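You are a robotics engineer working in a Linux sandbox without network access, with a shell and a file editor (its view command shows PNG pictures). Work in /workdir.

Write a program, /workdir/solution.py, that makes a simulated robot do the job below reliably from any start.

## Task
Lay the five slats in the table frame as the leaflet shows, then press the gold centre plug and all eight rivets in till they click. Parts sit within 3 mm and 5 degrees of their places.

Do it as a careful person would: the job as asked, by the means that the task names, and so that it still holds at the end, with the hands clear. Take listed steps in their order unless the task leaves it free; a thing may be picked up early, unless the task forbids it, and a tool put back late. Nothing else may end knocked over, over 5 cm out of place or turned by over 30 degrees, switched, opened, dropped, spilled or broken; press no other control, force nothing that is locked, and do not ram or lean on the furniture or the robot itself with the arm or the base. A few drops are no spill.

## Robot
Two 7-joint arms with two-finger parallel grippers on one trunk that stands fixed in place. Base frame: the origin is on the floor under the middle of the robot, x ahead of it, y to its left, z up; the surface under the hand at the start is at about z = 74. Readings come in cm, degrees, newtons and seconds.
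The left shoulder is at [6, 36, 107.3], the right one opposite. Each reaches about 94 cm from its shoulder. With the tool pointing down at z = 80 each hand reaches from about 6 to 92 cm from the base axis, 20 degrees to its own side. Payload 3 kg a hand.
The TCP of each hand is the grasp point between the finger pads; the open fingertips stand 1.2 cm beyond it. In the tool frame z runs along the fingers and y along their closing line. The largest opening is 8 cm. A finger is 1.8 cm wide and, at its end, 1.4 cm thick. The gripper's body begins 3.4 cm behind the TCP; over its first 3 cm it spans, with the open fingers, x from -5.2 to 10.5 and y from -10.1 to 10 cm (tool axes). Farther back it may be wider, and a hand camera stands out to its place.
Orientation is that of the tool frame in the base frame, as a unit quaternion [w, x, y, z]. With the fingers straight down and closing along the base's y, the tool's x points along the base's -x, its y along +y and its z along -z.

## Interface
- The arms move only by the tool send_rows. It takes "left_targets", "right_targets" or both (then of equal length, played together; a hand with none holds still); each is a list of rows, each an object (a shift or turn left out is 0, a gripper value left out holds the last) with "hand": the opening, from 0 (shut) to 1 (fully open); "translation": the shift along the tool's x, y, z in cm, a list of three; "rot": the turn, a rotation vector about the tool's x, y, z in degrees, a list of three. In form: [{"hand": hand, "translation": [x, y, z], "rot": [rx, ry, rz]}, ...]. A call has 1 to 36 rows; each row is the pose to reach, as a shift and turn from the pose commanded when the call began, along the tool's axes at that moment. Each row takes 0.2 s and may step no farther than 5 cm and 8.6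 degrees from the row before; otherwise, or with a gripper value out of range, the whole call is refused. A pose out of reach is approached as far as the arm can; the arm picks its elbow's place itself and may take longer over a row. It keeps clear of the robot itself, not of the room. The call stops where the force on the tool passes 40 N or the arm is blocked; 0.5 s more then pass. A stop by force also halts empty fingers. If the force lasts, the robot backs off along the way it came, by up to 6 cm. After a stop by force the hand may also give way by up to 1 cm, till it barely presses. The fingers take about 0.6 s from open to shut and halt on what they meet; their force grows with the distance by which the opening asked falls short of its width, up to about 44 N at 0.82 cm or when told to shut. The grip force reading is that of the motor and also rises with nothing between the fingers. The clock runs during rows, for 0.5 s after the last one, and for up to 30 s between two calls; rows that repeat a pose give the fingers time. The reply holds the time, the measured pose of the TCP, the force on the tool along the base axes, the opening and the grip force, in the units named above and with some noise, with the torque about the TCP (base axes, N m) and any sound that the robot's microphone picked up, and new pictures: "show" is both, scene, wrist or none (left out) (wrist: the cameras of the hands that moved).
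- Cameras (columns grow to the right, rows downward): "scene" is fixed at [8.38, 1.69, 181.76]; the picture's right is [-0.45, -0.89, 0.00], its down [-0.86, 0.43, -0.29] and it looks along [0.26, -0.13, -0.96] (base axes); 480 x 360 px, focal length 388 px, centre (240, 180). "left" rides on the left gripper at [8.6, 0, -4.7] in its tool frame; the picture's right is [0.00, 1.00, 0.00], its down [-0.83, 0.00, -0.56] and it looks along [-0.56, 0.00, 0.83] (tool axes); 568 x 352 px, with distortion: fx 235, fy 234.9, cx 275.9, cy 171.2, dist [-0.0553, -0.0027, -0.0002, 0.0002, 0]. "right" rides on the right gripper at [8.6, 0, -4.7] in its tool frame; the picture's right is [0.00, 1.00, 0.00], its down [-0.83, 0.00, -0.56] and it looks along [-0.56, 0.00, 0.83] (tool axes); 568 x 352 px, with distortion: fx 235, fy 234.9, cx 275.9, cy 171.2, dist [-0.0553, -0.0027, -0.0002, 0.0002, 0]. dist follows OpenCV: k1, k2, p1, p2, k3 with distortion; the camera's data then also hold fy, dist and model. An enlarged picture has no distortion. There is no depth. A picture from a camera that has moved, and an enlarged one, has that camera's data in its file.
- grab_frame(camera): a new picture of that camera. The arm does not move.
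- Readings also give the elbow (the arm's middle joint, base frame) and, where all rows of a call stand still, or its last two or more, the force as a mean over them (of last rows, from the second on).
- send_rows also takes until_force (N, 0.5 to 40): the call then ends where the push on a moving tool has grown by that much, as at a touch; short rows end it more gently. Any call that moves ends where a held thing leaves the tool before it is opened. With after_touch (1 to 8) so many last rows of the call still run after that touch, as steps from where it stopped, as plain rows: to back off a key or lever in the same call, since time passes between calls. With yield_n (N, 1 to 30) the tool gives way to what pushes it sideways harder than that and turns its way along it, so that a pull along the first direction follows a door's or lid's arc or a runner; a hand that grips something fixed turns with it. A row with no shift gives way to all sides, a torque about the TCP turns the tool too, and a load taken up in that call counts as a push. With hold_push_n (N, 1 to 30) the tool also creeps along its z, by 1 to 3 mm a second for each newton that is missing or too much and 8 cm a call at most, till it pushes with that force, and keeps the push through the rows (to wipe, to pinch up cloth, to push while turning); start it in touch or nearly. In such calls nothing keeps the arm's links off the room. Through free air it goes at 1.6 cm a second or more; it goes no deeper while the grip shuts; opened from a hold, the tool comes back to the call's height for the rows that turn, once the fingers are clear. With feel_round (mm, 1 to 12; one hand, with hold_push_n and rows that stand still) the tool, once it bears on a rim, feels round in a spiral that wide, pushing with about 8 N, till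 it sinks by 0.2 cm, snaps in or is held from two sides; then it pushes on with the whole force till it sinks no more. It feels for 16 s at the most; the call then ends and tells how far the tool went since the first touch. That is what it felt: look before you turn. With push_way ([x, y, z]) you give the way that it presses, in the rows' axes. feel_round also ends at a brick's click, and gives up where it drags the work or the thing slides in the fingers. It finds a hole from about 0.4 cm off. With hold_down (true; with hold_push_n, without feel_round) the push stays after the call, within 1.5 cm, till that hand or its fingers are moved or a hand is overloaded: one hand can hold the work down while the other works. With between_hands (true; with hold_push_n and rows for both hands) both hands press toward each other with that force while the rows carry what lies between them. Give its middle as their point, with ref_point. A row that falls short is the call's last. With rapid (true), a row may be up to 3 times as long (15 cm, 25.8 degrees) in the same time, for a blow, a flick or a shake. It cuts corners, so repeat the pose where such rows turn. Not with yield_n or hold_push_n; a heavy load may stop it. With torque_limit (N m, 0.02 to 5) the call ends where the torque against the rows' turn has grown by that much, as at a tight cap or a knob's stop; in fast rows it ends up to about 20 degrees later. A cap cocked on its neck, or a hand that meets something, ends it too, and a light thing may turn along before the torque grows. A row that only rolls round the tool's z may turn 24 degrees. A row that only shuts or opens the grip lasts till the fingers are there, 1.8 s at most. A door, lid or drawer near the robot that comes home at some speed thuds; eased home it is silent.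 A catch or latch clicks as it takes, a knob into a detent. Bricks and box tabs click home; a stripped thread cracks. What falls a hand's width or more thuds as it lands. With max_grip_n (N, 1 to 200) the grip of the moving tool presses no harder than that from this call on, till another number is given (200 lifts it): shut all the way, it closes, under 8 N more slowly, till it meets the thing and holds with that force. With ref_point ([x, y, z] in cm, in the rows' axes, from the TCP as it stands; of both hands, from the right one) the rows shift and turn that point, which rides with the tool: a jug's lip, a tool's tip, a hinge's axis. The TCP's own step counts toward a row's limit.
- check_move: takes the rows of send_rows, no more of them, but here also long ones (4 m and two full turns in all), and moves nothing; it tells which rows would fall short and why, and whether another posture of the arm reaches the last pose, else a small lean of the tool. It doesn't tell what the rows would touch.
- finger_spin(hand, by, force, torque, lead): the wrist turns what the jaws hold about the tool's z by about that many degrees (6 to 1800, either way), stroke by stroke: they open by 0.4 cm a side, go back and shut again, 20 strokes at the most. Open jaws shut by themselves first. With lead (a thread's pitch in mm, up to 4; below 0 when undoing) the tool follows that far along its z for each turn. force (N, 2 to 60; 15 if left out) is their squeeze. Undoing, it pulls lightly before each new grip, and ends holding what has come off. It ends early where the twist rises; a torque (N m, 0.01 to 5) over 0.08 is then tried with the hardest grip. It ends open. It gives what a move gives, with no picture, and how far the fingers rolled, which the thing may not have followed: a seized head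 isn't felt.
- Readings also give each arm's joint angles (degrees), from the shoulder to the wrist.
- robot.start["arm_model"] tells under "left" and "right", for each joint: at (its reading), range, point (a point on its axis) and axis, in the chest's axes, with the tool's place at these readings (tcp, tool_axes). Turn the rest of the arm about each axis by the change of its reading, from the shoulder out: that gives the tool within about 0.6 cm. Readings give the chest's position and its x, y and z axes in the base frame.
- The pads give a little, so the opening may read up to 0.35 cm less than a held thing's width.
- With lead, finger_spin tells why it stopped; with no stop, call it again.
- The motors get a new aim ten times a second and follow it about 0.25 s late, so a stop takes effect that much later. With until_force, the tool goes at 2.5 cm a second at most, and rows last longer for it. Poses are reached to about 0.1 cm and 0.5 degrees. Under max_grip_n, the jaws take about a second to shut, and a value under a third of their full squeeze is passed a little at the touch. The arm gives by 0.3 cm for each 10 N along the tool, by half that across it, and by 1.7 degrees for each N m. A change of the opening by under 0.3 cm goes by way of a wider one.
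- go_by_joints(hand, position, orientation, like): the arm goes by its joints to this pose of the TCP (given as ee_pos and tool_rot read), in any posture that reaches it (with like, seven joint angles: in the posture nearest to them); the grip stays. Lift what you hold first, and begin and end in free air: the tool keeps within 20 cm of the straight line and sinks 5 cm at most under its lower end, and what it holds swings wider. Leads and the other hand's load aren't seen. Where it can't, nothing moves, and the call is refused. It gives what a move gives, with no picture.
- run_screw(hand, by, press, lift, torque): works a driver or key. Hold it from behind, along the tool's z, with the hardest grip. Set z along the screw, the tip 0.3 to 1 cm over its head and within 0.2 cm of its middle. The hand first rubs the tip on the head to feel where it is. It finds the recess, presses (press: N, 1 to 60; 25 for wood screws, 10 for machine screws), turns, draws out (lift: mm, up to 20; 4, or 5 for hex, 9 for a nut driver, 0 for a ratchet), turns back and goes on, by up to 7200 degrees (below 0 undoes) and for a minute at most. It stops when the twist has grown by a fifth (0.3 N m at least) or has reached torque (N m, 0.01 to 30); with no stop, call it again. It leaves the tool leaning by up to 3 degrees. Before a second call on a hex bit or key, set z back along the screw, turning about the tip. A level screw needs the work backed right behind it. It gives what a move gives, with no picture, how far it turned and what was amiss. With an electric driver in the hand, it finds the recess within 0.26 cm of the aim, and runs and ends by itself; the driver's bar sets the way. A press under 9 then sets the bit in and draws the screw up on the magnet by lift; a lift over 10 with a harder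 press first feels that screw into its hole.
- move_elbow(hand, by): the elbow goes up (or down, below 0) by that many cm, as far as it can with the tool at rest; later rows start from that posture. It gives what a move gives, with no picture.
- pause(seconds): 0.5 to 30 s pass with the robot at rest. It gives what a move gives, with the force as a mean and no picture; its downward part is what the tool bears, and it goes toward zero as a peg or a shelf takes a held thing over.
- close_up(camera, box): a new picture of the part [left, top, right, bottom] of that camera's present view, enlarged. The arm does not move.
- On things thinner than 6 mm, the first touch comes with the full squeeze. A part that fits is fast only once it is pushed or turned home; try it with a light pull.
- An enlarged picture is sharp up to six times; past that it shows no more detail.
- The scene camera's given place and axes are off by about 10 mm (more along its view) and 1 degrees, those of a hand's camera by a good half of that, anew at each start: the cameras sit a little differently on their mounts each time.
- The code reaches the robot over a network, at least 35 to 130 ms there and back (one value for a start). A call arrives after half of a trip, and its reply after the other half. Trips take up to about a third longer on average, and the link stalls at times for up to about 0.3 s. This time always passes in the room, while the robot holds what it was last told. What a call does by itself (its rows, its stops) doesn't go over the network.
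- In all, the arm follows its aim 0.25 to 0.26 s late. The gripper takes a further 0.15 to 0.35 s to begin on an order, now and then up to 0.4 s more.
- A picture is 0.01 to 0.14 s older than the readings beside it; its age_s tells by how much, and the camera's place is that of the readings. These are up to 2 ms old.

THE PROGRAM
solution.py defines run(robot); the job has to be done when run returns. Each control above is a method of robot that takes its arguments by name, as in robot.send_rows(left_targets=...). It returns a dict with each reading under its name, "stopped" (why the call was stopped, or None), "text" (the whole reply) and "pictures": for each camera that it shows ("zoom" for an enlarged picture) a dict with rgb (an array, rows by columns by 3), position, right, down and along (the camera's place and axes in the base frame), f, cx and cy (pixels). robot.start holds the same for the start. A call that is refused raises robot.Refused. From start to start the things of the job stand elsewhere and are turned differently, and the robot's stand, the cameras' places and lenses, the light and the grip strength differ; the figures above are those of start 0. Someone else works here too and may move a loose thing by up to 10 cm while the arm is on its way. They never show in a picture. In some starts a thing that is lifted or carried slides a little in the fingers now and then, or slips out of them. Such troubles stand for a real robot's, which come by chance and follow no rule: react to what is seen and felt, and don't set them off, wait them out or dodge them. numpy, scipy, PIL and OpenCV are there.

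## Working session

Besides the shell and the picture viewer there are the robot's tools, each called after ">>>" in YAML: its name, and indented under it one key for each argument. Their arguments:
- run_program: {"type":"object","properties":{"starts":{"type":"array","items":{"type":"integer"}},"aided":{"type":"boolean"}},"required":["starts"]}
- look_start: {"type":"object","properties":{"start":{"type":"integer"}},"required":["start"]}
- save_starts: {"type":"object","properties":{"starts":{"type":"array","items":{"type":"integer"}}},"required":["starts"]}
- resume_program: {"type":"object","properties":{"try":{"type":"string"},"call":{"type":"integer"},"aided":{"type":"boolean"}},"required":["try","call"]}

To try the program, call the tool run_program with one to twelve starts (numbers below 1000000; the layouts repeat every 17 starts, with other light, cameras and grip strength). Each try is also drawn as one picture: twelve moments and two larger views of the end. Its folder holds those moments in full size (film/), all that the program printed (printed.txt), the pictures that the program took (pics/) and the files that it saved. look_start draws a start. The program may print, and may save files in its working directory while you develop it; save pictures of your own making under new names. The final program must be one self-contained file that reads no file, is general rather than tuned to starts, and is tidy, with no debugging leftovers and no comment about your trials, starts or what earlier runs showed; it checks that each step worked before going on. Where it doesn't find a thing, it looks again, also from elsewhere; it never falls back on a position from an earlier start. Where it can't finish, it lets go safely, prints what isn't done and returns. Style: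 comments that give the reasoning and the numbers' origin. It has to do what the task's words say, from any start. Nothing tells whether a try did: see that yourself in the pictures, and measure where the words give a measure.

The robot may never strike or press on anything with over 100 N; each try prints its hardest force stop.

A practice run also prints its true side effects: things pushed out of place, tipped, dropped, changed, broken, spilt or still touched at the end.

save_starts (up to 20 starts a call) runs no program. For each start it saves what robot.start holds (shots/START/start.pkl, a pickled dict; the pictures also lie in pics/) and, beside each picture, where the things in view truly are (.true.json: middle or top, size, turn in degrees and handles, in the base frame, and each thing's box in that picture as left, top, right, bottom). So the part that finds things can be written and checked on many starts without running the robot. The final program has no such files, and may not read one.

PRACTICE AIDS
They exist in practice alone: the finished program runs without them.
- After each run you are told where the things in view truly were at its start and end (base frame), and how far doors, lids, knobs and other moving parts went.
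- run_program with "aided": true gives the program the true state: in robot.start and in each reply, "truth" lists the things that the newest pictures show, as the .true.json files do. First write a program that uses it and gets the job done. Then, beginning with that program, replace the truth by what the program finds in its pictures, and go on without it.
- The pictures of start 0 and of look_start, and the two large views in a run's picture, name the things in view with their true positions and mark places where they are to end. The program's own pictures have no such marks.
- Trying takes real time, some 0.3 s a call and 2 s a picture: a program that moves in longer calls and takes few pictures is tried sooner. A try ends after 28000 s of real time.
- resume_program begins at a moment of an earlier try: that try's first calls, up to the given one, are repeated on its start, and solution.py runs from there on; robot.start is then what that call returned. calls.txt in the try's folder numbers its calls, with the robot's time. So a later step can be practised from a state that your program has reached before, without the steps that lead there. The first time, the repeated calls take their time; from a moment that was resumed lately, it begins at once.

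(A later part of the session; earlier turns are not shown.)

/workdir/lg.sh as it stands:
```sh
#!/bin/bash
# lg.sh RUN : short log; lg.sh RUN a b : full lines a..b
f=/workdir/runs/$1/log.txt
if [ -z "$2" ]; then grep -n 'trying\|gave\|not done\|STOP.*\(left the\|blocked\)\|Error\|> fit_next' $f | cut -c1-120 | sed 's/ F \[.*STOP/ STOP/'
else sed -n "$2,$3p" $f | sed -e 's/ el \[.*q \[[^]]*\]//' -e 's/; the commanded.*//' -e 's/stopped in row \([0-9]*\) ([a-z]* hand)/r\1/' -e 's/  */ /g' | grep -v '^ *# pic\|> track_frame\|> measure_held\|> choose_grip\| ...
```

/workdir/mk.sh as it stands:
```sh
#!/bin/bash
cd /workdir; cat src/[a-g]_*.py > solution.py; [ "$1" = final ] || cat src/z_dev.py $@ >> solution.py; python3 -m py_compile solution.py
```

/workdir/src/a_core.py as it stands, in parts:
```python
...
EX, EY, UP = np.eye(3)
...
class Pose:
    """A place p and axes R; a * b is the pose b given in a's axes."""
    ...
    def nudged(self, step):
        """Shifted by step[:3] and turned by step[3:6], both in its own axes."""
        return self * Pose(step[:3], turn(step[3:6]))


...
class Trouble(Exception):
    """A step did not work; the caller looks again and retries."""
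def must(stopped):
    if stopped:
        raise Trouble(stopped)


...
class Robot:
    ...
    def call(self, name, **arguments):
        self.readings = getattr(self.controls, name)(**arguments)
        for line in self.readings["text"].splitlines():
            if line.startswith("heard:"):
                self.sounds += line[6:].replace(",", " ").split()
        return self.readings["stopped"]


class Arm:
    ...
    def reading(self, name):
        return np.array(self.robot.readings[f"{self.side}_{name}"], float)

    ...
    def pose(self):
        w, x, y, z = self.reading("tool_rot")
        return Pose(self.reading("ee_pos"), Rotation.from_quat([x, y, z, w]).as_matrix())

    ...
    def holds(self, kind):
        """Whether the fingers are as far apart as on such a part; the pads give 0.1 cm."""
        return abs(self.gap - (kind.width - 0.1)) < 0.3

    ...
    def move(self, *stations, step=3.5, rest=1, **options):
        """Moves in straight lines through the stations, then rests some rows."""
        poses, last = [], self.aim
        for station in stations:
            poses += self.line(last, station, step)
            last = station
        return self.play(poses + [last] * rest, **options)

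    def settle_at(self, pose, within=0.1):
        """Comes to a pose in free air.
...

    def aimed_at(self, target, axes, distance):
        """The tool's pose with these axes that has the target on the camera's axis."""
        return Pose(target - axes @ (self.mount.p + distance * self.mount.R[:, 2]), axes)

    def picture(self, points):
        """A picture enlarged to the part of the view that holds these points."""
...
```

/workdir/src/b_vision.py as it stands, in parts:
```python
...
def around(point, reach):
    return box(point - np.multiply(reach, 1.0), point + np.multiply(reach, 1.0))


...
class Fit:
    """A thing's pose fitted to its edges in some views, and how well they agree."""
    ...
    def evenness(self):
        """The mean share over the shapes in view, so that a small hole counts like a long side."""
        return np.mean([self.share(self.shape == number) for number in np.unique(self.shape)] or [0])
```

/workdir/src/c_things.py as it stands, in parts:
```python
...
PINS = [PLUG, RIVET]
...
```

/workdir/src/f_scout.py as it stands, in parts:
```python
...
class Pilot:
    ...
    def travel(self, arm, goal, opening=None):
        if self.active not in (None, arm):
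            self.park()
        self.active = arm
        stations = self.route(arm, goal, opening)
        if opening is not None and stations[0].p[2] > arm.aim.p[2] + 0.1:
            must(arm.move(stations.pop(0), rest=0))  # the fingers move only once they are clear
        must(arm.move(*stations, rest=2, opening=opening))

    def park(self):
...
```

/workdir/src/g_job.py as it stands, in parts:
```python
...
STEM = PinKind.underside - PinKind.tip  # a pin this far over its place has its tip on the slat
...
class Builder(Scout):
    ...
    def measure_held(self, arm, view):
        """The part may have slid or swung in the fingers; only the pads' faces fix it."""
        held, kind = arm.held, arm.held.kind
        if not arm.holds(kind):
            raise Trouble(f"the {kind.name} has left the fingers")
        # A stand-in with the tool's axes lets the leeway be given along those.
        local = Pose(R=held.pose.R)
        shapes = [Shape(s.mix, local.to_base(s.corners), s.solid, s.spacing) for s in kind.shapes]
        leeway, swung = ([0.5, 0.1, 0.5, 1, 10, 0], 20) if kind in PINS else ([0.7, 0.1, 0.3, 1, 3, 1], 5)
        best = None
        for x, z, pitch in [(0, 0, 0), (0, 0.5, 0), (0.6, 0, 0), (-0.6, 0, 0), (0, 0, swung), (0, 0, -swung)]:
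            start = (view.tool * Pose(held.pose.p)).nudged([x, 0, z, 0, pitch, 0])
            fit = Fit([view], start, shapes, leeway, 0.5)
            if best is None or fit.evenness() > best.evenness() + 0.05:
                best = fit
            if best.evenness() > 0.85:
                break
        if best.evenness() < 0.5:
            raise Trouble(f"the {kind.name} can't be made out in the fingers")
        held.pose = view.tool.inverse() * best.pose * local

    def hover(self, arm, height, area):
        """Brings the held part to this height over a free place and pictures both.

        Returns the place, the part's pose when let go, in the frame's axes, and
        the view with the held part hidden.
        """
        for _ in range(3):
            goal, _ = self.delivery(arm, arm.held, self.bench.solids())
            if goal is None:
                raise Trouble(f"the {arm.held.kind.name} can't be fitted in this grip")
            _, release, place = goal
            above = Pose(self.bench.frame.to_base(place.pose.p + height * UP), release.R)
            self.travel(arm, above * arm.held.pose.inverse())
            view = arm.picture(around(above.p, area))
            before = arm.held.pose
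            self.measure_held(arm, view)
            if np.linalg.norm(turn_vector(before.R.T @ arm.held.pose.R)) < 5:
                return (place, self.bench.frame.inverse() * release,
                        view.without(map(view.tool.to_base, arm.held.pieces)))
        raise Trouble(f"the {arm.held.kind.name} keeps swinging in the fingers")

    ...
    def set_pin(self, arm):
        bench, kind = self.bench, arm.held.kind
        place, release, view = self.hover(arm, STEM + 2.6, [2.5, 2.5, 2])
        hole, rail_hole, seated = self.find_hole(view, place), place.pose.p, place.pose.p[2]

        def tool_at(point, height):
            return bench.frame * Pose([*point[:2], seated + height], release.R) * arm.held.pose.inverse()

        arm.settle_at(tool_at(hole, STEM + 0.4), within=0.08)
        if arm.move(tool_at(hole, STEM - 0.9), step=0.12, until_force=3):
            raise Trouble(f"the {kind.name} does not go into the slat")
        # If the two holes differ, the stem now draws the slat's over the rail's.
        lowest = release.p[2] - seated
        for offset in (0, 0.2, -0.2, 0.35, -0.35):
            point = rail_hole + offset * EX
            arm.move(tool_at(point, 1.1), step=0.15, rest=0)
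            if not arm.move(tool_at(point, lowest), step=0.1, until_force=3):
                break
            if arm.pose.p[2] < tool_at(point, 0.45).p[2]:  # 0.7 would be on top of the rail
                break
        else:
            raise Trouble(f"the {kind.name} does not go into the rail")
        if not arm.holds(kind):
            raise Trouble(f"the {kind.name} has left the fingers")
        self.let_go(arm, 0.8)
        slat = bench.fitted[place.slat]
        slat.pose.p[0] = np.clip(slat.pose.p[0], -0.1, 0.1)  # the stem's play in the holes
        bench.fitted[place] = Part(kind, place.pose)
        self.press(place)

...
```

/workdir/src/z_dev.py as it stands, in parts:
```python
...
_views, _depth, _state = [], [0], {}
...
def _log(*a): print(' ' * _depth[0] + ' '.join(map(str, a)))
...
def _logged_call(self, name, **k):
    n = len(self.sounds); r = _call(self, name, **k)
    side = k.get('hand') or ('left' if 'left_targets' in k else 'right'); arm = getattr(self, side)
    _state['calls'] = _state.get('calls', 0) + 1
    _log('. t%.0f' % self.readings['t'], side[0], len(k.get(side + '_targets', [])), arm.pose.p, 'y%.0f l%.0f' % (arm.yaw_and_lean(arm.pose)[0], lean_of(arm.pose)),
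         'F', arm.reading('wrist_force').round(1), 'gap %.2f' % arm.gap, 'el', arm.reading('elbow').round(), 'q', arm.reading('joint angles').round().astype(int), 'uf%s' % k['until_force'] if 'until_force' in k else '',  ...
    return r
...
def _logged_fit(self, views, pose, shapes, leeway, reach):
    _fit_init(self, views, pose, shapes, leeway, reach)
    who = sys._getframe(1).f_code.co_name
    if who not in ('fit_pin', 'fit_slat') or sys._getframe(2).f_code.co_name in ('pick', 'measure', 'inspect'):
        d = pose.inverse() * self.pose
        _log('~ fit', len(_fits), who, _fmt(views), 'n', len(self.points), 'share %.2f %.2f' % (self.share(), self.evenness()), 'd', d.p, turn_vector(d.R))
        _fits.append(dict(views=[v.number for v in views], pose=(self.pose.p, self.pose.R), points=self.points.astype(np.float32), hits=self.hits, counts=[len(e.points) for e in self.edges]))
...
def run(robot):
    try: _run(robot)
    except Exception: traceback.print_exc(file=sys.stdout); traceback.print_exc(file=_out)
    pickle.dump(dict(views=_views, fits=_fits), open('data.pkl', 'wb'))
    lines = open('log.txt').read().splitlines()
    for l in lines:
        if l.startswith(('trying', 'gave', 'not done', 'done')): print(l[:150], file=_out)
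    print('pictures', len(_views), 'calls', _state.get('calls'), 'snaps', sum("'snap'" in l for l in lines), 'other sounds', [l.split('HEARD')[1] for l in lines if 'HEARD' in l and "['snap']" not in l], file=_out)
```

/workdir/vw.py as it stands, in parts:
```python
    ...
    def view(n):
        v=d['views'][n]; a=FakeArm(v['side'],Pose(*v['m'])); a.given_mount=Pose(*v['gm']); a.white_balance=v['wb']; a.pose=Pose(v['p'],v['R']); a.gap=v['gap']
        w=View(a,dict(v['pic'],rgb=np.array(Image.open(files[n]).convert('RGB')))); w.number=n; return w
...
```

```bash
cd /workdir && ./lg.sh 012_start1 335 470; echo ...; ./lg.sh 012_start1 822 835; n=$(grep -n 'into the rail' runs/012_start2/log.txt | head -1 | cut -d: -f1); echo; ./lg.sh 012_start2 $((n-28)) $((n+18))
```

```text
> fit_next plug
 > fetch plug
 . t314 l 15 [ 51.88 51.04 105.5 ] y-0 l0 F [-0.7 0.4 0.2] gap 7.99 
 . t317 r 12 [ 62.09 -29.23 87.5 ] y-29 l9 F [0.3 1. 1. ] gap 8.01 
 . t321 r 12 [ 61.38 -31.21 87.47] y15 l0 F [ 0.1 0.1 -0.6] gap 8.01 
 > measure [v51, v52] plug P[ 62.3 -30.34 77.78] y0.3 l7.2
 < measure <plug P[ 62.32 -30.36 77.65] y-0.0 l3.3 q0.80 f0> cpu 0.2
 < choose_grip [right, Grip(P[0. 0. 0.85] y90.0 l0.0 open 4.2 c0.1)] cpu 3.6
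 > pick <plug P[ 62.32 -30.36 77.65] y-0.0 l3.3 q0.62 f1> right Grip(P[0. 0. 0.85] y90.0 l0.0 open 4.2 c0.1)
 . t330 r 21 [ 62.34 -30.24 82.53] y-90 l3 F [ 0.2 -0.3 -0.9] gap 4.22 
 ~ fit 56 fit_pin [v53] n 120 share 0.74 0.49 d [ 0.04 -0.05 0. ] [0. 0. 0.01]
 . t331 r 3 [ 62.41 -30.33 80.11] y-90 l3 F [0.2 0. 0. ] gap 4.22 
 . t334 r 11 [ 62.34 -30.31 78.48] y-90 l3 F [ 0.9 0.3 -0.1] gap 4.22 uf4 
 . t336 r 5 [ 62.34 -30.31 78.49] y-90 l3 F [ 0. 0.3 -0.3] gap 2.62 
 . t338 r 6 [ 62.42 -30.13 81.04] y-90 l3 F [ 1.1 0.2 -0.3] gap 2.63 
 < fetch right cpu 5.0
 > set_pin right
 > hover right 4.70 [2.50, 2.50, 2]
 . t342 r 19 [61.05 6.94 85.84] y0 l0 F [ 0.1 0. -0.4] gap 2.63 
 ~ fit 57 measure_held [v54] n 83 share 0.88 0.89 d [ 0.3 0.03 -0.27] [-0.36 -4.75 -0.01]
 < measure_held None P[0.3 0.03 0.57] y90.0 l5.0 axis [ 4.94 -0.28] cpu 0.1
 < hover [Place[0. 0. 1.8], P[0. 0. 2.05] y90.0 l0.0, v54] cpu 0.3
 > find_hole v54 Place[0. 0. 1.8]
 ~ fit 58 find_hole [v54] n 59 share 0.98 0.99 d [-0.07 0. 0. ] [0. 0. 0.]
 < find_hole [-0.11 0.02 1.4 ] cpu 0.0
 . t344 r 3 [61.24 6.95 83.37] y0 l5 F [ 0.4 -0.6 -0.3] gap 2.63 
 . t345 r 3 [61.22 6.95 83.3 ] y0 l5 F [-0.2 -0.5 0.9] gap 2.63 
 . t348 r 13 [61.19 6.87 81.98] y0 l5 F [ 0.7 0.6 -0.3] gap 2.63 uf3 
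 . t349 r 1 [61.19 6.88 81.86] y0 l5 F [-0.1 -0.1 0.4] gap 2.63 
 . t350 r 11 [61.31 6.89 81.9 ] y0 l5 F [-0.5 0.4 -1.3] gap 2.63 uf3 STOP r2: the force on the tool changed by as much as was asked
 . t351 r 2 [61.34 6.92 81.9 ] y0 l5 F [-4.7 0.4 1.1] gap 2.63 
 . t352 r 11 [61.33 6.91 81.78] y0 l5 F [-1.9 -0.5 1.1] gap 2.63 uf3 STOP r4: the force on the tool changed by as much as was asked
 . t353 r 2 [61.31 6.89 81.87] y0 l5 F [-1.1 0.5 -0.7] gap 2.63 
 . t355 r 11 [61.23 6.95 81.72] y0 l5 F [-0.2 1.5 0.2] gap 2.63 uf3 STOP r6: the force on the tool changed by as much as was asked
 . t357 r 5 [61.35 6.92 81.75] y0 l5 F [-8.5 -0.1 -1. ] gap 2.63 
 . t358 r 11 [61.34 6.92 81.74] y0 l5 F [-0.4 0.5 -0.8] gap 2.63 uf3 STOP r4: the force on the tool changed by as much as was asked
 . t359 r 4 [61.05 6.93 81.86] y0 l5 F [ 1.5 -0.6 -0.3] gap 2.63 
 . t361 r 11 [61.14 6.91 81.63] y0 l5 F [1.9 0.2 0.5] gap 2.63 uf3 STOP r6: the force on the tool changed by as much as was asked
 !! set_pin the plug does not go into the rail
trying again: the plug does not go into the rail
 > recover
 . t364 r 9 [60.98 6.91 86.48] y0 l5 F [0.1 0.1 0.1] gap 2.63 
 > set_pin right
 > hover right 4.70 [2.50, 2.50, 2]
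 . t365 r 5 [61.22 6.85 85.49] y0 l5 F [ 0.1 0.2 -0.5] gap 2.63 
 ~ fit 59 measure_held [v55] n 88 share 1.00 1.00 d [-0.35 -0.01 0.31] [-0.23 2.53 0. ]
 < measure_held None P[-0.05 0.01 0.89] y90.1 l2.5 axis [ 2.41 -0.51] cpu 0.1
 < hover [Place[0. 0. 1.8], P[0. 0. 2.45] y90.0 l0.0, v55] cpu 0.4
 > find_hole v55 Place[0. 0. 1.8]
 ~ fit 60 find_hole [v55] n 97 share 0.99 0.98 d [-0.02 -0.01 0. ] [0. 0. 0.]
 < find_hole [-0.11 0.02 1.4 ] cpu 0.0
 . t367 r 3 [60.73 6.92 83.66] y0 l2 F [-1.4 0.8 -0.3] gap 2.63 
 . t368 r 3 [60.79 7. 83.66] y0 l2 F [-0.4 0.3 -0.2] gap 2.63 
 . t369 r 3 [60.86 6.92 83.61] y0 l3 F [ 0.1 0.9 -0.5] gap 2.63 
 . t371 r 13 [60.74 6.87 83.28] y0 l3 F [0.4 0.2 0.2] gap 2.63 uf3 STOP r5: the force on the tool changed by as much as was asked
 !! set_pin the plug does not go into the slat
trying again: the plug does not go into the slat
 > recover
 . t373 r 7 [60.75 6.82 86.44] y0 l3 F [ 0.5 -0.4 -0.2] gap 2.63 
 > set_pin right
 > hover right 4.70 [2.50, 2.50, 2]
 . t374 r 5 [60.95 6.89 85.81] y0 l3 F [-0.3 0.3 0.3] gap 2.63 
 ~ fit 61 measure_held [v56] n 90 share 1.00 1.00 d [-0. -0. 0.] [-0.18 0.16 -0. ]
 < measure_held None P[-0.05 0.01 0.89] y90.1 l2.4 axis [ 2.25 -0.69] cpu 0.1
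 < hover [Place[0. 0. 1.8], P[0. 0. 2.05] y90.0 l0.0, v56] cpu 0.3
 > find_hole v56 Place[0. 0. 1.8]
 ~ fit 62 find_hole [v56] n 88 share 1.00 1.00 d [-0.01 0.01 0. ] [0. 0. 0.]
 < find_hole [-0.11 0.02 1.4 ] cpu 0.0
 . t376 r 3 [60.82 6.95 83.6 ] y0 l2 F [-0.6 -0.3 -1. ] gap 2.63 
 . t379 r 13 [60.89 6.95 82.34] y0 l2 F [ 0.3 0.2 -0.6] gap 2.63 uf3 
 . t380 r 1 [60.95 6.89 82.26] y0 l2 F [ 0. -0.2 -0.2] gap 2.63 
 . t383 r 11 [60.98 6.95 81.41] y0 l2 F [ 3. -0.2 0. ] gap 2.63 uf3 
 . t384 r 4 [60.95 6.97 81.39] y0 l2 F [-0.9 -0.5 0.2] gap 3.62 
 . t386 r 6 [60.94 6.94 83.9 ] y0 l2 F [1. 0.2 0.2] gap 3.62 
 > press Place[0. 0. 1.8]
 . t387 r 1 [60.97 6.95 86.48] y0 l2 F [ 0.9 -1.3 0.3] gap 3.62 
 . t388 r 4 [60.94 6.84 84.41] y-0 l0 F [ 0.5 0.3 -0.4] gap 0.01 
 . t390 r 3 [61.01 6.93 82.93] y-0 l0 F [0. 0.2 0. ] gap 0.01 
 . t393 r 20 [60.91 6.99 82.06] y-0 l0 F [ 0.4 -0.2 0.2] gap 0.01 uf6 STOP r16: the force on the tool changed by as much as was asked
 . t394 r 2 [60.96 6.82 82.58] y-0 l0 F [ 0.1 -0.5 -1. ] gap 0.01 
> fit_next rivet
 > fetch rivet
 . t396 r 2 [60.96 6.92 86.51] y0 l0 F [-0.3 0.5 -0.7] gap 0.01 
 . t399 r 14 [ 46.79 -21.51 87.42] y-30 l15 F [ 0.3 -0.7 0.1] gap 7.98 
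 . t402 r 10 [ 45.51 -23.86 87.49] y1 l7 F [ 0.6 1. -0.5] gap 7.98 
 > measure [v57, v58] rivet P[ 45.58 -22.39 77.62] y-0.0 l0.6
 < measure <rivet P[ 45.6 -22.38 77.57] y-0.0 l0.4 q0.99 f0> cpu 0.2
 < choose_grip [right, Grip(P[0. 0. 0.85] y180.0 l0.0 open 2.8 c0.0)] cpu 1.8
 > pick <rivet P[ 45.6 -22.38 77.57] y-0.0 l0.4 q0.95 f1> right Grip(P[0. 0. 0.85] y180.0 l0.0 open 2.8 c0.0)
 . t407 r 6 [ 45.64 -22.38 82.44] y0 l0 F [ 0.5 -0.6 -0.1] gap 2.84 
 ~ fit 63 fit_pin [v59] n 89 share 1.00 1.00 d [0.04 0.01 0. ] [-0. 0. -0.01]
 . t408 r 3 [ 45.74 -22.45 80.06] y0 l0 F [ 0.4 -0.7 0. ] gap 2.84 
 . t409 r 3 [ 45.63 -22.45 80.12] y0 l0 F [-0.2 -0.1 0.5] gap 2.84 
 . t410 r 3 [ 45.65 -22.44 80.06] y0 l0 F [ 0.4 0. -0.3] gap 2.84 
 . t413 r 11 [ 45.59 -22.4 78.49] y0 l0 F [-1.5 -0.8 -0.4] gap 2.84 uf4 
 . t415 r 5 [ 45.59 -22.4 78.49] y0 l0 F [ 0.6 -0.1 -0.3] gap 1.26 
 . t417 r 6 [ 45.66 -22.35 81.04] y0 l0 F [ 1.7 -0.7 0.7] gap 1.26 
 < fetch right cpu 3.1
 > set_pin right
 > hover right 4.70 [2.50, 2.50, 2]
 . t421 r 14 [66.02 -4.06 85.93] y0 l0 F [-0.7 0.2 0.5] gap 1.26 
 ~ fit 64 measure_held [v60] n 62 share 0.98 0.99 d [ 0.01 0.01 -0.05] [-0.29 0.3 0. ]
 < measure_held None P[-0.01 0.03 0.87] y180.0 l0.4 axis [-0.33 -0.24] cpu 0.1
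 < hover [Place[ 5.2 -11. 1.8], P[ 5.2 -11. 2.05] y0.0 l0.0, v60] cpu 0.5
 > find_hole v60 Place[ 5.2 -11. 1.8]
 ~ fit 65 find_hole [v60] n 41 share 1.00 0.85 d [0.01 0.05 0. ] [0. 0. 0.]
 < find_hole [ 5.12 -11. 1.4 ] cpu 0.0
 . t422 r 3 [66.03 -4.07 83.6 ] y0 l1 F [-0.1 -0.9 -0.5] gap 1.26 
 . t425 r 13 [66.09 -4.12 82.39] y0 l1 F [-0.2 0. 0.1] gap 1.26 uf3 
 . t426 r 1 [66.15 -4.19 82.19] y0 l1 F [-0.4 0.2 -0.5] gap 1.26 
 . t429 r 11 [66.15 -4.13 81.47] y0 l1 F [-0.4 1.4 -0.6] gap 1.26 uf3 
 . t430 r 4 [66.15 -4.13 81.47] y0 l1 F [-0.5 0.5 0.2] gap 2.23 
 . t432 r 6 [66.15 -4.09 83.89] y0 l1 F [ 0.7 0.6 -0.9] gap 2.23 
 > press Place[ 5.2 -11. 1.8]
 . t433 r 1 [66.07 -4.19 86.4 ] y0 l1 F [ 0.3 -0.4 -0.7] gap 2.23 
 . t434 r 4 [66.06 -4.11 84.44] y0 l0 F [0.1 0. 0.1] gap 0.04 
 . t436 r 3 [66.11 -4.1 83.02] y0 l0 F [-1.1 0.5 -1. ] gap 0.04 
 . t439 r 21 [66.16 -4.08 82.05] y0 l0 F [-0.1 0.9 -0.3] gap 0.04 uf6 STOP r15: the force on the tool changed by as much as was asked
 . t440 r 2 [66.16 -4.09 82.55] y0 l0 F [-0.3 0.3 0.3] gap 0.04 
> fit_next rivet
...
 < fetch left cpu 39.1
 > set_pin left
 > hover left 4.70 [2.50, 2.50, 2]
 . t854 l 23 [55.21 1.57 85.94] y-9 l35 F [ 0.1 -0.1 -0.1] gap 1.23 
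 ~ fit 87 measure_held [v96] n 69 share 0.96 0.97 d [ 0.1 -0.01 -0.03] [ 0.31 0.39 -0. ]
 < measure_held None P[ 0.04 -0.07 1.17] y70.3 l35.5 axis [-33.31 0.28] cpu 0.0
 < hover [Place[-5.2 -5.5 1.8], P[-5.2 -5.5 2.25] y105.0 l0.0, v96] cpu 0.3
 > find_hole v96 Place[-5.2 -5.5 1.8]
 ~ fit 88 find_hole [v96] n 66 share 1.00 1.00 d [-0.15 0.04 0. ] [0. 0. 0.]
 !! find_hole the hole in the middling slat is not where it was
 !! set_pin the hole in the middling slat is not where it was
trying again: the hole in the middling slat is not where it was

 . t652 l 6 [77.76 31.52 81.06] y-0 l0 F [0.1 0. 1.1] gap 1.25 
 < fetch left cpu 3.0
 > set_pin left
 > hover left 4.70 [2.50, 2.50, 2]
 . t656 l 13 [66. 13.05 85.82] y-1 l1 F [-0.2 -0.5 -0.6] gap 1.25 
 ~ fit 69 measure_held [v74] n 62 share 1.00 1.00 d [-0.01 0.01 0.04] [ 0.04 0.57 -0. ]
 < measure_held None P[-0.11 0.03 0.88] y179.8 l0.4 axis [-0.35 -0.02] cpu 0.1
 < hover [Place[ 5.2 11. 1.8], P[ 5.2 11. 2.05] y0.0 l0.0, v74] cpu 0.4
 > find_hole v74 Place[ 5.2 11. 1.8]
 ~ fit 70 find_hole [v74] n 37 share 0.97 0.80 d [-0. -0.02 0. ] [0. 0. 0.]
 < find_hole [ 5.17 11.03 1.4 ] cpu 0.0
 . t657 l 3 [65.96 13.13 83.61] y-1 l0 F [0.6 0.1 0.6] gap 1.25 
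 . t659 l 3 [65.97 13.13 83.6 ] y-1 l0 F [0. 0.4 0.2] gap 1.25 
 . t660 l 3 [66.08 13.08 83.78] y-1 l0 F [-0.1 -1. 0.1] gap 1.25 
 . t661 l 3 [66.05 13.03 83.65] y-1 l0 F [0.1 0.3 0.3] gap 1.25 
 . t664 l 13 [66.09 12.97 82.47] y-1 l0 F [1.1 0.2 0.1] gap 1.25 uf3 
 . t665 l 1 [66.1 12.96 82.37] y-1 l0 F [-0.4 -0.3 0.2] gap 1.25 
 . t668 l 11 [66.18 12.89 81.64] y-1 l0 F [-1.3 1.4 -0.1] gap 1.25 uf3 STOP r11: the force on the tool changed by as much as was asked
 . t670 l 6 [66.41 13.07 82.23] y0 l0 F [0.5 0.1 0.4] gap 1.25 
 . t672 l 11 [66.48 12.97 81.98] y0 l0 F [-0.3 -0.2 1. ] gap 1.25 uf3 STOP r6: the force on the tool changed by as much as was asked
 . t674 l 6 [65.8 12.94 82.33] y-0 l0 F [-0.3 -1.2 -0.3] gap 1.25 
 . t676 l 11 [65.81 12.97 81.95] y-1 l0 F [-0.1 0.3 1. ] gap 1.25 uf3 STOP r7: the force on the tool changed by as much as was asked
 . t678 l 6 [66.47 12.97 82.34] y-0 l1 F [-0.9 0.9 0.4] gap 1.25 
 . t680 l 11 [66.5 12.95 81.95] y-0 l1 F [-0.7 -0.2 0.6] gap 1.25 uf3 STOP r8: the force on the tool changed by as much as was asked
 . t682 l 7 [65.76 13.09 82.36] y0 l0 F [ 0. 0.5 -0.4] gap 1.25 
 . t684 l 11 [65.81 12.98 81.94] y-0 l0 F [-0.5 -0.6 0.8] gap 1.25 uf3 STOP r7: the force on the tool changed by as much as was asked
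 !! set_pin the rivet does not go into the rail
trying again: the rivet does not go into the rail
 > recover
 . t686 l 8 [65.78 13.05 86.51] y0 l0 F [ 0.4 0.5 -1.1] gap 1.25 
 > set_pin left
 > hover left 4.70 [2.50, 2.50, 2]
 . t688 l 5 [66.16 13.14 85.94] y-1 l0 F [ 0.2 -0.2 1.2] gap 1.25 
 ~ fit 71 measure_held [v75] n 62 share 1.00 1.00 d [-0.02 0. 0.01] [ 0.07 0.19 -0. ]
 < measure_held None P[-0.12 0.03 0.89] y179.8 l0.5 axis [-0.54 0.05] cpu 0.0
 < hover [Place[ 5.2 11. 1.8], P[ 5.2 11. 2.05] y0.0 l0.0, v75] cpu 0.3
 > find_hole v75 Place[ 5.2 11. 1.8]
 ~ fit 72 find_hole [v75] n 34 share 1.00 1.00 d [-0.23 0.04 0. ] [0. 0. 0.]
 !! find_hole the hole in the short slat is not where it was
 !! set_pin the hole in the short slat is not where it was
trying again: the hole in the short slat is not where it was
 > recover
 . t689 l 2 [66.11 13.06 86.59] y-1 l0 F [ 0.9 0.7 -0.6] gap 1.25 
```

```bash
cd /workdir && python3 vw.py 012_start1 a.png 3 f57 f59 f55 f56 f64 f87
```

```text
(no output)
```

View /workdir/my/a.png

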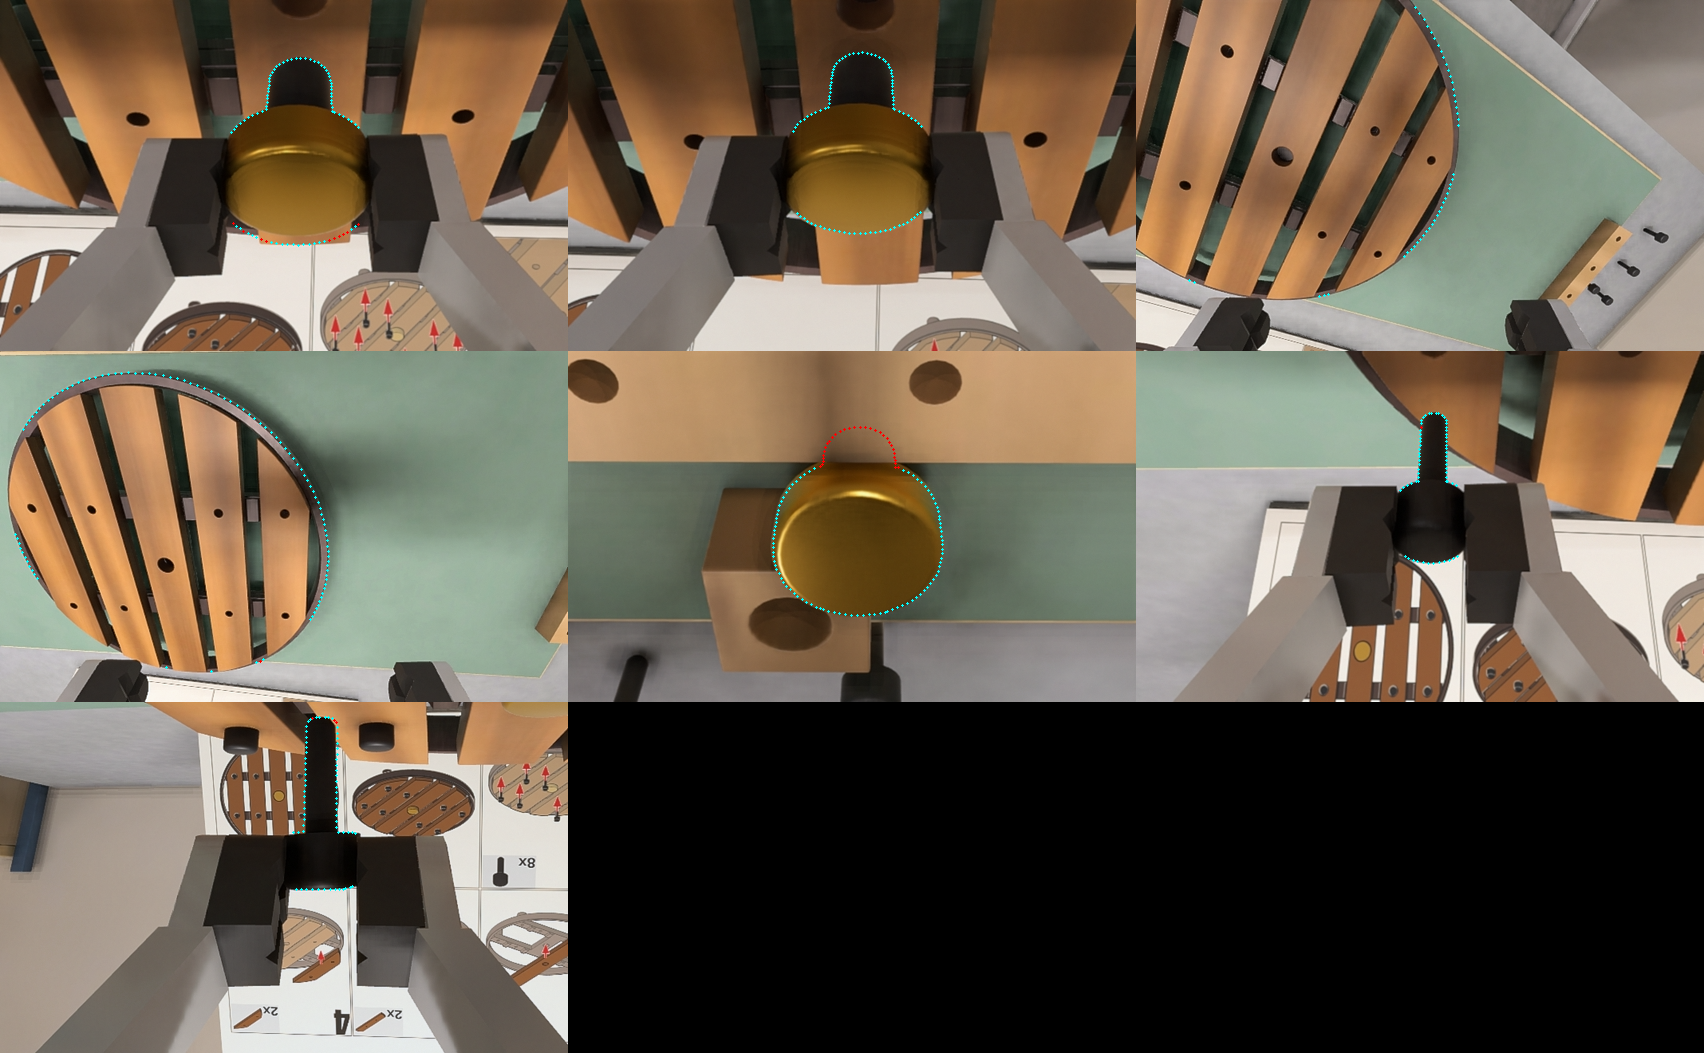

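```bash
cd /workdir && cat > ed.py <<'E'
def sub(f,a,b):
    f='/workdir/src/'+f; s=open(f).read(); assert s.count(a)==1,(f,a,s.count(a)); open(f,'w').write(s.replace(a,b))
def between(f,a,b,new):
    f='/workdir/src/'+f; s=open(f).read(); i=s.index(a); j=s.index(b,i) if b else len(s); open(f,'w').write(s[:i]+new+s[j:])
E
python3 - <<'E'
from ed import *
sub('a_core.py','''    def aimed_at(self''','''    def raise_elbow(self):
        """Over many moves the elbow creeps sideways, and then it may meet the wall."""
        _, lift, roll = np.radians(self.reading("joint angles")[:3])
        if abs(math.sin(lift) * math.sin(roll)) > 0.06:  # 2 cm out of the arm's upright plane
            self.robot.call("move_elbow", hand=self.side, by=5)

    def aimed_at(self''')
sub('f_scout.py','''        must(arm.move(*stations, rest=2, opening=opening))
''','''        arm.raise_elbow()
        must(arm.move(*stations, rest=2, opening=opening))
''')
between('g_job.py','''        leeway, swung =''','''        if best.evenness() < 0.5''','''        leeway, swung = ([0.2, 0.1, 0.4, 1, 6, 0], 12) if kind in PINS else ([0.7, 0.1, 0.3, 1, 3, 1], 3)
        # Short searches from many starts: a long one could catch an edge behind the part.
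        steps = sorted(itertools.product((0, 1, -1, 2, -2), (0, 1, 2), (0, 1, -1, 2, -2)), key=np.linalg.norm)
        best, most = None, -math.inf
        for x, z, pitch in steps:
            doubt = 0.02 * np.linalg.norm([x, z, pitch])
            if most > 0.93 - doubt:
                break
            start = (view.tool * Pose(held.pose.p)).nudged([0.35 * x, 0, 0.3 * z, 0, swung * pitch, 0])
            fit = Fit([view], start, shapes, leeway, 0.2)
            if fit.evenness() - doubt > most:
                best, most = fit, fit.evenness() - doubt
''')
sub('g_job.py','''            view = arm.picture(around(above.p, area))''','''            view = arm.picture(np.r_[around(above.p, area), around(above.p - height * UP, area)])''')
sub('g_job.py','[2.5, 2.5, 2])','[1.5, 2.5, 1])')
between('g_job.py','''        arm.settle_at(tool_at(hole, STEM + 0.4)''','''        # If the two holes''','''        # One picture tells least along the line of sight, so a miss is sought that way.
        toward_camera = bench.frame.R.T @ arm.pose.R[:, 0]
        for offset in (0, 0.17, -0.17):
            point = hole + offset * toward_camera
            arm.settle_at(tool_at(point, STEM + 0.4), within=0.08)
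            arm.move(tool_at(point, STEM - 0.9), step=0.12, until_force=4)
            if not arm.holds(kind):
                raise Trouble(f"the {kind.name} has left the fingers")
            if arm.pose.p[2] < tool_at(point, STEM - 0.5).p[2]:
                break
        else:
            raise Trouble(f"the {kind.name} does not go into the slat")
''')
between('g_job.py','''            if not arm.move(tool_at(point, lowest)''','''        else:
            raise Trouble(f"the {kind.name} does not go into the rail")''','''            if not arm.move(tool_at(point, lowest), step=0.1, until_force=4):
                break
            if arm.pose.p[2] < tool_at(point, 0.58).p[2]:  # 0.7 would be on top of the rail
                break
''')
sub('z_dev.py',"if who not in ('fit_pin', 'fit_slat') or","if who == 'measure_held': _state['n'] = _state.get('n', 0) + 1\n    if who not in ('fit_pin', 'fit_slat') or")
sub('z_dev.py',"_log('. t%.0f' % self.readings['t'],","_log('. t%.0f' % self.readings['t'], '' if name == 'send_rows' else name, 'HEARD %s' % self.sounds[n:] if self.sounds[n:] else '',")
sub('z_dev.py',""", 'STOP ' + r if r else '', 'HEARD %s' % self.sounds[n:] if self.sounds[n:] else '')""",""", 'STOP ' + r if r else '')""")
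sub('z_dev.py',"""[l.split('HEARD')[1] for l""","""[l.split('HEARD')[1].split(']')[0] for l""")
sub('z_dev.py',"print(l[:150], file=_out)","print(l.replace('; the commanded pose is now the measured one', '')[:120], file=_out)")
E
./mk.sh
```

```text
(no output)
```

>>> run_program:
  starts: [0,1,2,4,6,15]
  aided: true

```text
start 0: the program ran to its end; ended at 587 s after 295 calls; force stops 0; side effects: none; picture: runs/013_start0/film.png
truly, at the start (base frame, cm): long teak slat middle [46.0, 12.2, 75.8], turned -90.0 degrees; middling teak slat middle [46.0, 19.2, 75.8], turned 90.0 degrees; middling teak slat middle [46.0, -28.2, 75.8], turned -90.0 degrees; short teak slat middle [46.0, 26.2, 75.8], turned 90.0 degrees; short teak slat middle [53.4, -34.5, 75.8], turned 94.0 degrees; black push rivet middle [46.7, 39.1, 75.5], turned 43.0 degrees; black push rivet middle [40.5, 36.1, 75.5], turned -97.0 degrees; black push rivet middle [53.1, 36.1, 75.5], turned -168.0 degrees; black push rivet middle [42.6, -49.6, 76.6], turned -180.0 degrees; black push rivet middle [62.4, -26.4, 76.6], turned -19.0 degrees; black push rivet middle [56.9, -42.5, 76.6], turned -175.0 degrees; black push rivet middle [41.4, -55.4, 75.5], turned 125.0 degrees; gold centre plug middle [29.3, -38.1, 76.6], turned 131.0 degrees; table leaflet middle [77.3, -1.9, 87.3], turned -84.0 degrees; side table frame middle [46.0, -8.0, 77.1], turned -90.0 degrees; table job board middle [46.0, -8.0, 75.7], turned -90.0 degrees
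truly, at the end (base frame, cm): long teak slat middle [46.0, -8.1, 79.2], turned -90.0 degrees; middling teak slat middle [46.0, -2.6, 79.2], turned 90.0 degrees; middling teak slat middle [46.1, -13.5, 79.2], turned -90.0 degrees; short teak slat middle [46.0, -19.0, 79.2], turned -90.0 degrees; short teak slat middle [46.1, 2.9, 79.2], turned 90.0 degrees; black push rivet middle [30.4, 28.5, 76.6], turned 110.0 degrees; black push rivet middle [46.7, 39.1, 75.5], turned 43.0 degrees; black push rivet middle [40.5, 36.1, 75.5], turned -97.0 degrees; black push rivet middle [53.1, 36.1, 75.5], turned -168.0 degrees; black push rivet middle [42.6, -49.6, 76.6], turned -180.0 degrees; black push rivet middle [62.4, -26.4, 76.6], turned -19.0 degrees; gold centre plug middle [28.1, -37.3, 75.5], turned 112.0 degrees; side table frame middle [46.0, -8.1, 77.1], turned -90.0 degrees; table job board middle [46.0, -8.0, 75.7], turned -90.0 degrees
trying again: stopped in row 13 (left hand): the held thing left the tool
trying again: stopped in row 17 (left hand): the arm was blocked (forearm on something outside)
trying again: there is no room to grip the plug
trying again: the hole in the long slat is not where it was
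trying again: the hole in the long slat is not where it was
trying again: the hole in the long slat is not where it was
trying again: the plug is not where it was
trying again: no place to look from
trying again: no place to look from
gave up: a plug could not be fitted
pictures 84 calls 211 snaps 0 other sounds [" ['thud'"]

start 1: the program ran to its end; ended at 1232 s after 567 calls; force stops 0; side effects: none; picture: runs/013_start1/film.png
truly, at the start (base frame, cm): long teak slat middle [61.0, 27.2, 75.8], turned -90.0 degrees; middling teak slat middle [61.0, 34.2, 75.8], turned 90.0 degrees; middling teak slat middle [61.0, -13.2, 75.8], turned -90.0 degrees; short teak slat middle [61.0, 41.2, 75.8], turned 90.0 degrees; short teak slat middle [61.0, -20.2, 75.8], turned -90.0 degrees; black push rivet middle [62.1, 56.1, 75.5], turned 149.0 degrees; black push rivet middle [50.4, 55.6, 75.5], turned -55.0 degrees; black push rivet middle [56.4, 56.1, 75.5], turned 2.0 degrees; black push rivet middle [61.3, 51.9, 75.5], turned -64.0 degrees; black push rivet middle [56.1, -38.7, 75.5], turned -80.0 degrees; black push rivet middle [62.5, -36.6, 75.5], turned 110.0 degrees; black push rivet middle [45.6, -22.4, 76.6], turned -76.0 degrees; black push rivet middle [52.8, -37.8, 75.5], turned 30.0 degrees; gold centre plug middle [62.3, -30.5, 76.7], turned 76.0 degrees; side table frame middle [61.0, 7.0, 77.1], turned -90.0 degrees; table job board middle [61.0, 7.0, 75.7], turned -90.0 degrees
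truly, at the end (base frame, cm): long teak slat middle [61.0, 7.0, 79.2], turned -90.0 degrees; middling teak slat middle [61.0, 12.5, 79.2], turned 90.0 degrees; middling teak slat middle [61.0, 1.5, 79.2], turned -90.0 degrees; short teak slat middle [61.0, 18.0, 79.2], turned 90.0 degrees; short teak slat middle [61.0, -4.0, 79.2], turned -90.0 degrees; black push rivet middle [55.8, 18.0, 79.3], turned 89.0 degrees; black push rivet middle [66.2, 18.0, 79.3], turned -85.0 degrees; black push rivet middle [54.6, 21.5, 75.7], turned -61.0 degrees; black push rivet middle [55.8, 12.5, 79.3], turned 11.0 degrees; black push rivet middle [66.2, 1.5, 79.3], turned -79.0 degrees; black push rivet middle [55.8, -4.0, 79.3], turned 171.0 degrees; black push rivet middle [66.2, -4.0, 79.3], turned -76.0 degrees; black push rivet middle [66.2, 12.5, 79.3], turned 31.0 degrees; gold centre plug middle [61.0, 7.0, 79.3], turned 167.0 degrees; side table frame middle [61.0, 7.0, 77.1], turned -90.0 degrees; table job board middle [61.0, 7.0, 75.7], turned -90.0 degrees
trying again: the short slat is not where it was
trying again: the short slat is not where it was
trying again: no plug is to be found
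trying again: stopped in row 17 (left hand): the held thing left the tool
trying again: there is no room to grip the rivet
trying again: there is no room to grip the rivet
trying again: there is no room to grip the rivet
trying again: there is no room to grip the rivet
trying again: there is no room to grip the rivet
trying again: there is no room to grip the rivet
trying again: there is no room to grip the rivet
trying again: there is no room to grip the rivet
gave up: a rivet could not be fitted
pictures 142 calls 425 snaps 8 other sounds []

start 2: the program ran to its end; ended at 932 s after 495 calls; force stops 0; side effects: none; picture: runs/013_start2/film.png
truly, at the start (base frame, cm): long teak slat middle [61.0, 22.2, 75.8], turned -90.0 degrees; middling teak slat middle [61.0, 29.2, 75.8], turned 90.0 degrees; middling teak slat middle [61.0, -18.2, 75.8], turned -90.0 degrees; short teak slat middle [61.0, 36.2, 75.8], turned 90.0 degrees; short teak slat middle [61.0, -25.2, 75.8], turned -90.0 degrees; black push rivet middle [71.0, 48.3, 75.5], turned -157.0 degrees; black push rivet middle [61.2, 49.3, 75.5], turned 65.0 degrees; black push rivet middle [77.8, 31.4, 76.6], turned -85.0 degrees; black push rivet middle [53.7, 50.2, 75.5], turned 110.0 degrees; black push rivet middle [77.5, -36.2, 76.6], turned -46.0 degrees; black push rivet middle [47.3, -23.9, 76.6], turned -174.0 degrees; black push rivet middle [63.6, -41.8, 75.5], turned -87.0 degrees; black push rivet middle [54.2, -37.4, 76.6], turned 60.0 degrees; gold centre plug middle [46.0, -27.7, 76.6], turned -175.0 degrees; side table frame middle [61.0, 2.0, 77.1], turned -90.0 degrees; table job board middle [61.0, 2.0, 75.7], turned -90.0 degrees
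truly, at the end (base frame, cm): long teak slat middle [60.9, 2.0, 79.2], turned -90.0 degrees; middling teak slat middle [61.0, 7.5, 79.2], turned 90.0 degrees; middling teak slat middle [61.0, -3.5, 79.2], turned -90.0 degrees; short teak slat middle [61.0, 13.1, 79.2], turned 90.0 degrees; short teak slat middle [61.0, -9.0, 79.2], turned -90.0 degrees; black push rivet middle [55.8, 7.5, 79.3], turned 177.0 degrees; black push rivet middle [55.8, 13.0, 79.3], turned 43.0 degrees; black push rivet middle [55.8, -3.5, 79.3], turned -82.0 degrees; black push rivet middle [66.2, 13.0, 79.3], turned 105.0 degrees; black push rivet middle [55.8, -9.0, 79.3], turned -46.0 degrees; black push rivet middle [66.2, -3.5, 79.3], turned -171.0 degrees; black push rivet middle [66.2, 7.5, 79.3], turned -57.0 degrees; black push rivet middle [66.2, -9.0, 79.3], turned 120.0 degrees; gold centre plug middle [61.0, 2.0, 79.3], turned 155.0 degrees
trying again: the middling slat is not where it was
trying again: the middling slat is not where it was
pictures 97 calls 398 snaps 9 other sounds []

start 4: the program ran to its end; ended at 946 s after 507 calls; force stops 0; side effects: none; picture: runs/013_start4/film.png
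truly, at the start (base frame, cm): long teak slat middle [46.0, 12.2, 75.8], turned -90.0 degrees; middling teak slat middle [46.0, 19.2, 75.8], turned 90.0 degrees; middling teak slat middle [44.3, -26.4, 75.8], turned -90.0 degrees; short teak slat middle [46.0, 26.2, 75.8], turned 90.0 degrees; short teak slat middle [46.0, -35.2, 75.8], turned -90.0 degrees; black push rivet middle [36.1, 34.5, 76.6], turned -178.0 degrees; black push rivet middle [60.0, 31.5, 76.6], turned 34.0 degrees; black push rivet middle [29.2, 16.9, 76.6], turned 128.0 degrees; black push rivet middle [56.1, -49.9, 76.6], turned -172.0 degrees; black push rivet middle [62.7, -33.2, 76.6], turned 19.0 degrees; black push rivet middle [32.9, -32.0, 76.6], turned -101.0 degrees; black push rivet middle [54.5, -46.9, 76.6], turned -79.0 degrees; gold centre plug middle [47.9, -55.1, 75.5], turned -159.0 degrees; side table frame middle [46.0, -8.0, 77.1], turned -90.0 degrees; table job board middle [46.0, -8.0, 75.7], turned -90.0 degrees; table leaflet middle [78.2, -4.6, 87.3], turned -97.0 degrees
truly, at the end (base frame, cm): long teak slat middle [45.9, -8.0, 79.2], turned -90.0 degrees; middling teak slat middle [46.1, -2.5, 79.2], turned 90.0 degrees; middling teak slat middle [46.1, -13.5, 79.2], turned -90.0 degrees; short teak slat middle [46.0, 3.0, 79.2], turned 90.0 degrees; short teak slat middle [46.0, -18.9, 79.2], turned -90.0 degrees; black push rivet middle [40.8, -2.5, 79.3], turned -148.0 degrees; black push rivet middle [40.8, 3.0, 79.3], turned 33.0 degrees; black push rivet middle [51.2, 3.0, 79.3], turned 143.0 degrees; black push rivet middle [51.2, -2.5, 79.3], turned -122.0 degrees; black push rivet middle [40.8, -19.0, 79.3], turned -172.0 degrees; black push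 rivet middle [51.2, -13.5, 79.3], turned 18.0 degrees; black push rivet middle [40.8, -13.5, 79.3], turned -124.0 degrees; black push rivet middle [51.2, -19.0, 79.3], turned -19.0 degrees; gold centre plug middle [46.0, -8.0, 79.3], turned -143.0 degrees
trying again: stopped in row 14 (left hand): the arm was blocked (forearm on something outside)
trying again: the rivet does not go into the slat
trying again: the rivet does not go into the slat
trying again: the rivet does not go into the slat
trying again: the rivet is not where it was
pictures 101 calls 406 snaps 9 other sounds []

start 6: the program ran to its end; ended at 370 s after 182 calls; force stops 0; side effects: none; picture: runs/013_start6/film.png
truly, at the start (base frame, cm): long teak slat middle [56.0, 17.2, 75.8], turned -90.0 degrees; middling teak slat middle [56.0, 24.2, 75.8], turned 90.0 degrees; middling teak slat middle [56.0, -23.2, 75.8], turned -90.0 degrees; short teak slat middle [53.1, 31.9, 75.8], turned 90.0 degrees; short teak slat middle [56.0, -30.2, 75.8], turned -90.0 degrees; black push rivet middle [46.5, 46.6, 75.5], turned -133.0 degrees; black push rivet middle [44.4, 42.0, 75.5], turned 161.0 degrees; black push rivet middle [70.1, 39.2, 76.6], turned 114.0 degrees; black push rivet middle [69.9, 32.9, 76.6], turned 21.0 degrees; black push rivet middle [69.0, -40.2, 76.6], turned -124.0 degrees; black push rivet middle [52.5, -47.2, 75.5], turned -101.0 degrees; black push rivet middle [44.0, -41.4, 76.6], turned -152.0 degrees; black push rivet middle [39.5, -25.3, 76.6], turned 27.0 degrees; gold centre plug middle [82.7, -34.7, 75.1], turned 86.0 degrees; side table frame middle [56.0, -3.0, 77.1], turned -90.0 degrees; table leaflet middle [87.4, -3.9,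 87.3], turned -87.0 degrees
truly, at the end (base frame, cm): long teak slat middle [55.9, -3.0, 79.2], turned -90.0 degrees; middling teak slat middle [56.0, 2.5, 79.2], turned 90.0 degrees; middling teak slat middle [56.0, -8.4, 79.2], turned -90.0 degrees; short teak slat middle [53.1, 31.9, 75.8], turned 90.0 degrees; short teak slat middle [55.9, -14.0, 79.2], turned -90.0 degrees; black push rivet middle [46.5, 46.6, 75.5], turned -133.0 degrees; black push rivet middle [44.4, 42.0, 75.5], turned 161.0 degrees; black push rivet middle [70.1, 39.2, 76.6], turned 114.0 degrees; black push rivet middle [69.9, 32.9, 76.6], turned 21.0 degrees; black push rivet middle [69.0, -40.2, 76.6], turned -124.0 degrees; black push rivet middle [52.5, -47.2, 75.5], turned -101.0 degrees; black push rivet middle [44.0, -41.4, 76.6], turned -152.0 degrees; black push rivet middle [39.5, -25.3, 76.6], turned 27.0 degrees; gold centre plug middle [82.7, -34.7, 75.1], turned 86.0 degrees; side table frame middle [56.0, -3.0, 77.1], turned -90.0 degrees; table job board middle [56.0, -3.0, 75.7], turned -90.0 degrees
trying again: there is no room to grip the short slat
trying again: there is no room to grip the short slat
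trying again: there is no room to grip the short slat
trying again: there is no room to grip the short slat
trying again: there is no room to grip the short slat
trying again: there is no room to grip the short slat
trying again: there is no room to grip the short slat
trying again: there is no room to grip the short slat
gave up: a short slat could not be fitted
pictures 61 calls 121 snaps 0 other sounds []

start 15: the program ran to its end; ended at 885 s after 469 calls; force stops 0; side effects: none; picture: runs/013_start15/film.png
truly, at the start (base frame, cm): long teak slat middle [46.0, 17.2, 75.8], turned -90.0 degrees; middling teak slat middle [46.0, 24.2, 75.8], turned 90.0 degrees; middling teak slat middle [46.0, -23.2, 75.8], turned -90.0 degrees; short teak slat middle [46.0, 31.2, 75.8], turned 90.0 degrees; short teak slat middle [46.0, -30.2, 75.8], turned -90.0 degrees; black push rivet middle [48.6, 43.0, 75.5], turned -159.0 degrees; black push rivet middle [32.2, 34.0, 76.6], turned -83.0 degrees; black push rivet middle [33.3, 41.5, 75.5], turned 142.0 degrees; black push rivet middle [44.2, 45.1, 75.5], turned -27.0 degrees; black push rivet middle [39.4, -47.4, 75.5], turned 93.0 degrees; black push rivet middle [42.8, -43.9, 76.6], turned 67.0 degrees; black push rivet middle [36.0, -46.4, 75.2], turned 7.0 degrees; black push rivet middle [62.4, -23.8, 76.6], turned -73.0 degrees; gold centre plug middle [61.7, -34.7, 76.6], turned 86.0 degrees; side table frame middle [46.0, -3.0, 77.1], turned -90.0 degrees; table job board middle [46.0, -3.0, 75.7], turned -90.0 degrees
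truly, at the end (base frame, cm): long teak slat middle [45.9, -3.0, 79.2], turned -90.0 degrees; middling teak slat middle [46.1, 2.4, 79.2], turned 90.0 degrees; middling teak slat middle [46.0, -8.5, 79.2], turned -90.0 degrees; short teak slat middle [46.0, 8.0, 79.2], turned 90.0 degrees; short teak slat middle [46.0, -14.0, 79.2], turned -90.0 degrees; black push rivet middle [40.8, 2.5, 79.3], turned -159.0 degrees; black push rivet middle [40.8, 8.0, 79.3], turned -83.0 degrees; black push rivet middle [51.2, 2.5, 79.3], turned 138.0 degrees; black push rivet middle [51.2, 8.0, 79.3], turned -27.0 degrees; black push rivet middle [51.2, -14.0, 79.3], turned 93.0 degrees; black push rivet middle [51.2, -8.5, 79.3], turned 67.0 degrees; black push rivet middle [40.8, -8.5, 79.3], turned -73.0 degrees; black push rivet middle [40.8, -14.0, 79.3], turned -107.0 degrees; gold centre plug middle [46.0, -3.0, 79.3], turned 85.0 degrees
trying again: the table frame is not where it was
trying again: the table frame is not where it was
pictures 99 calls 370 snaps 9 other sounds []
```

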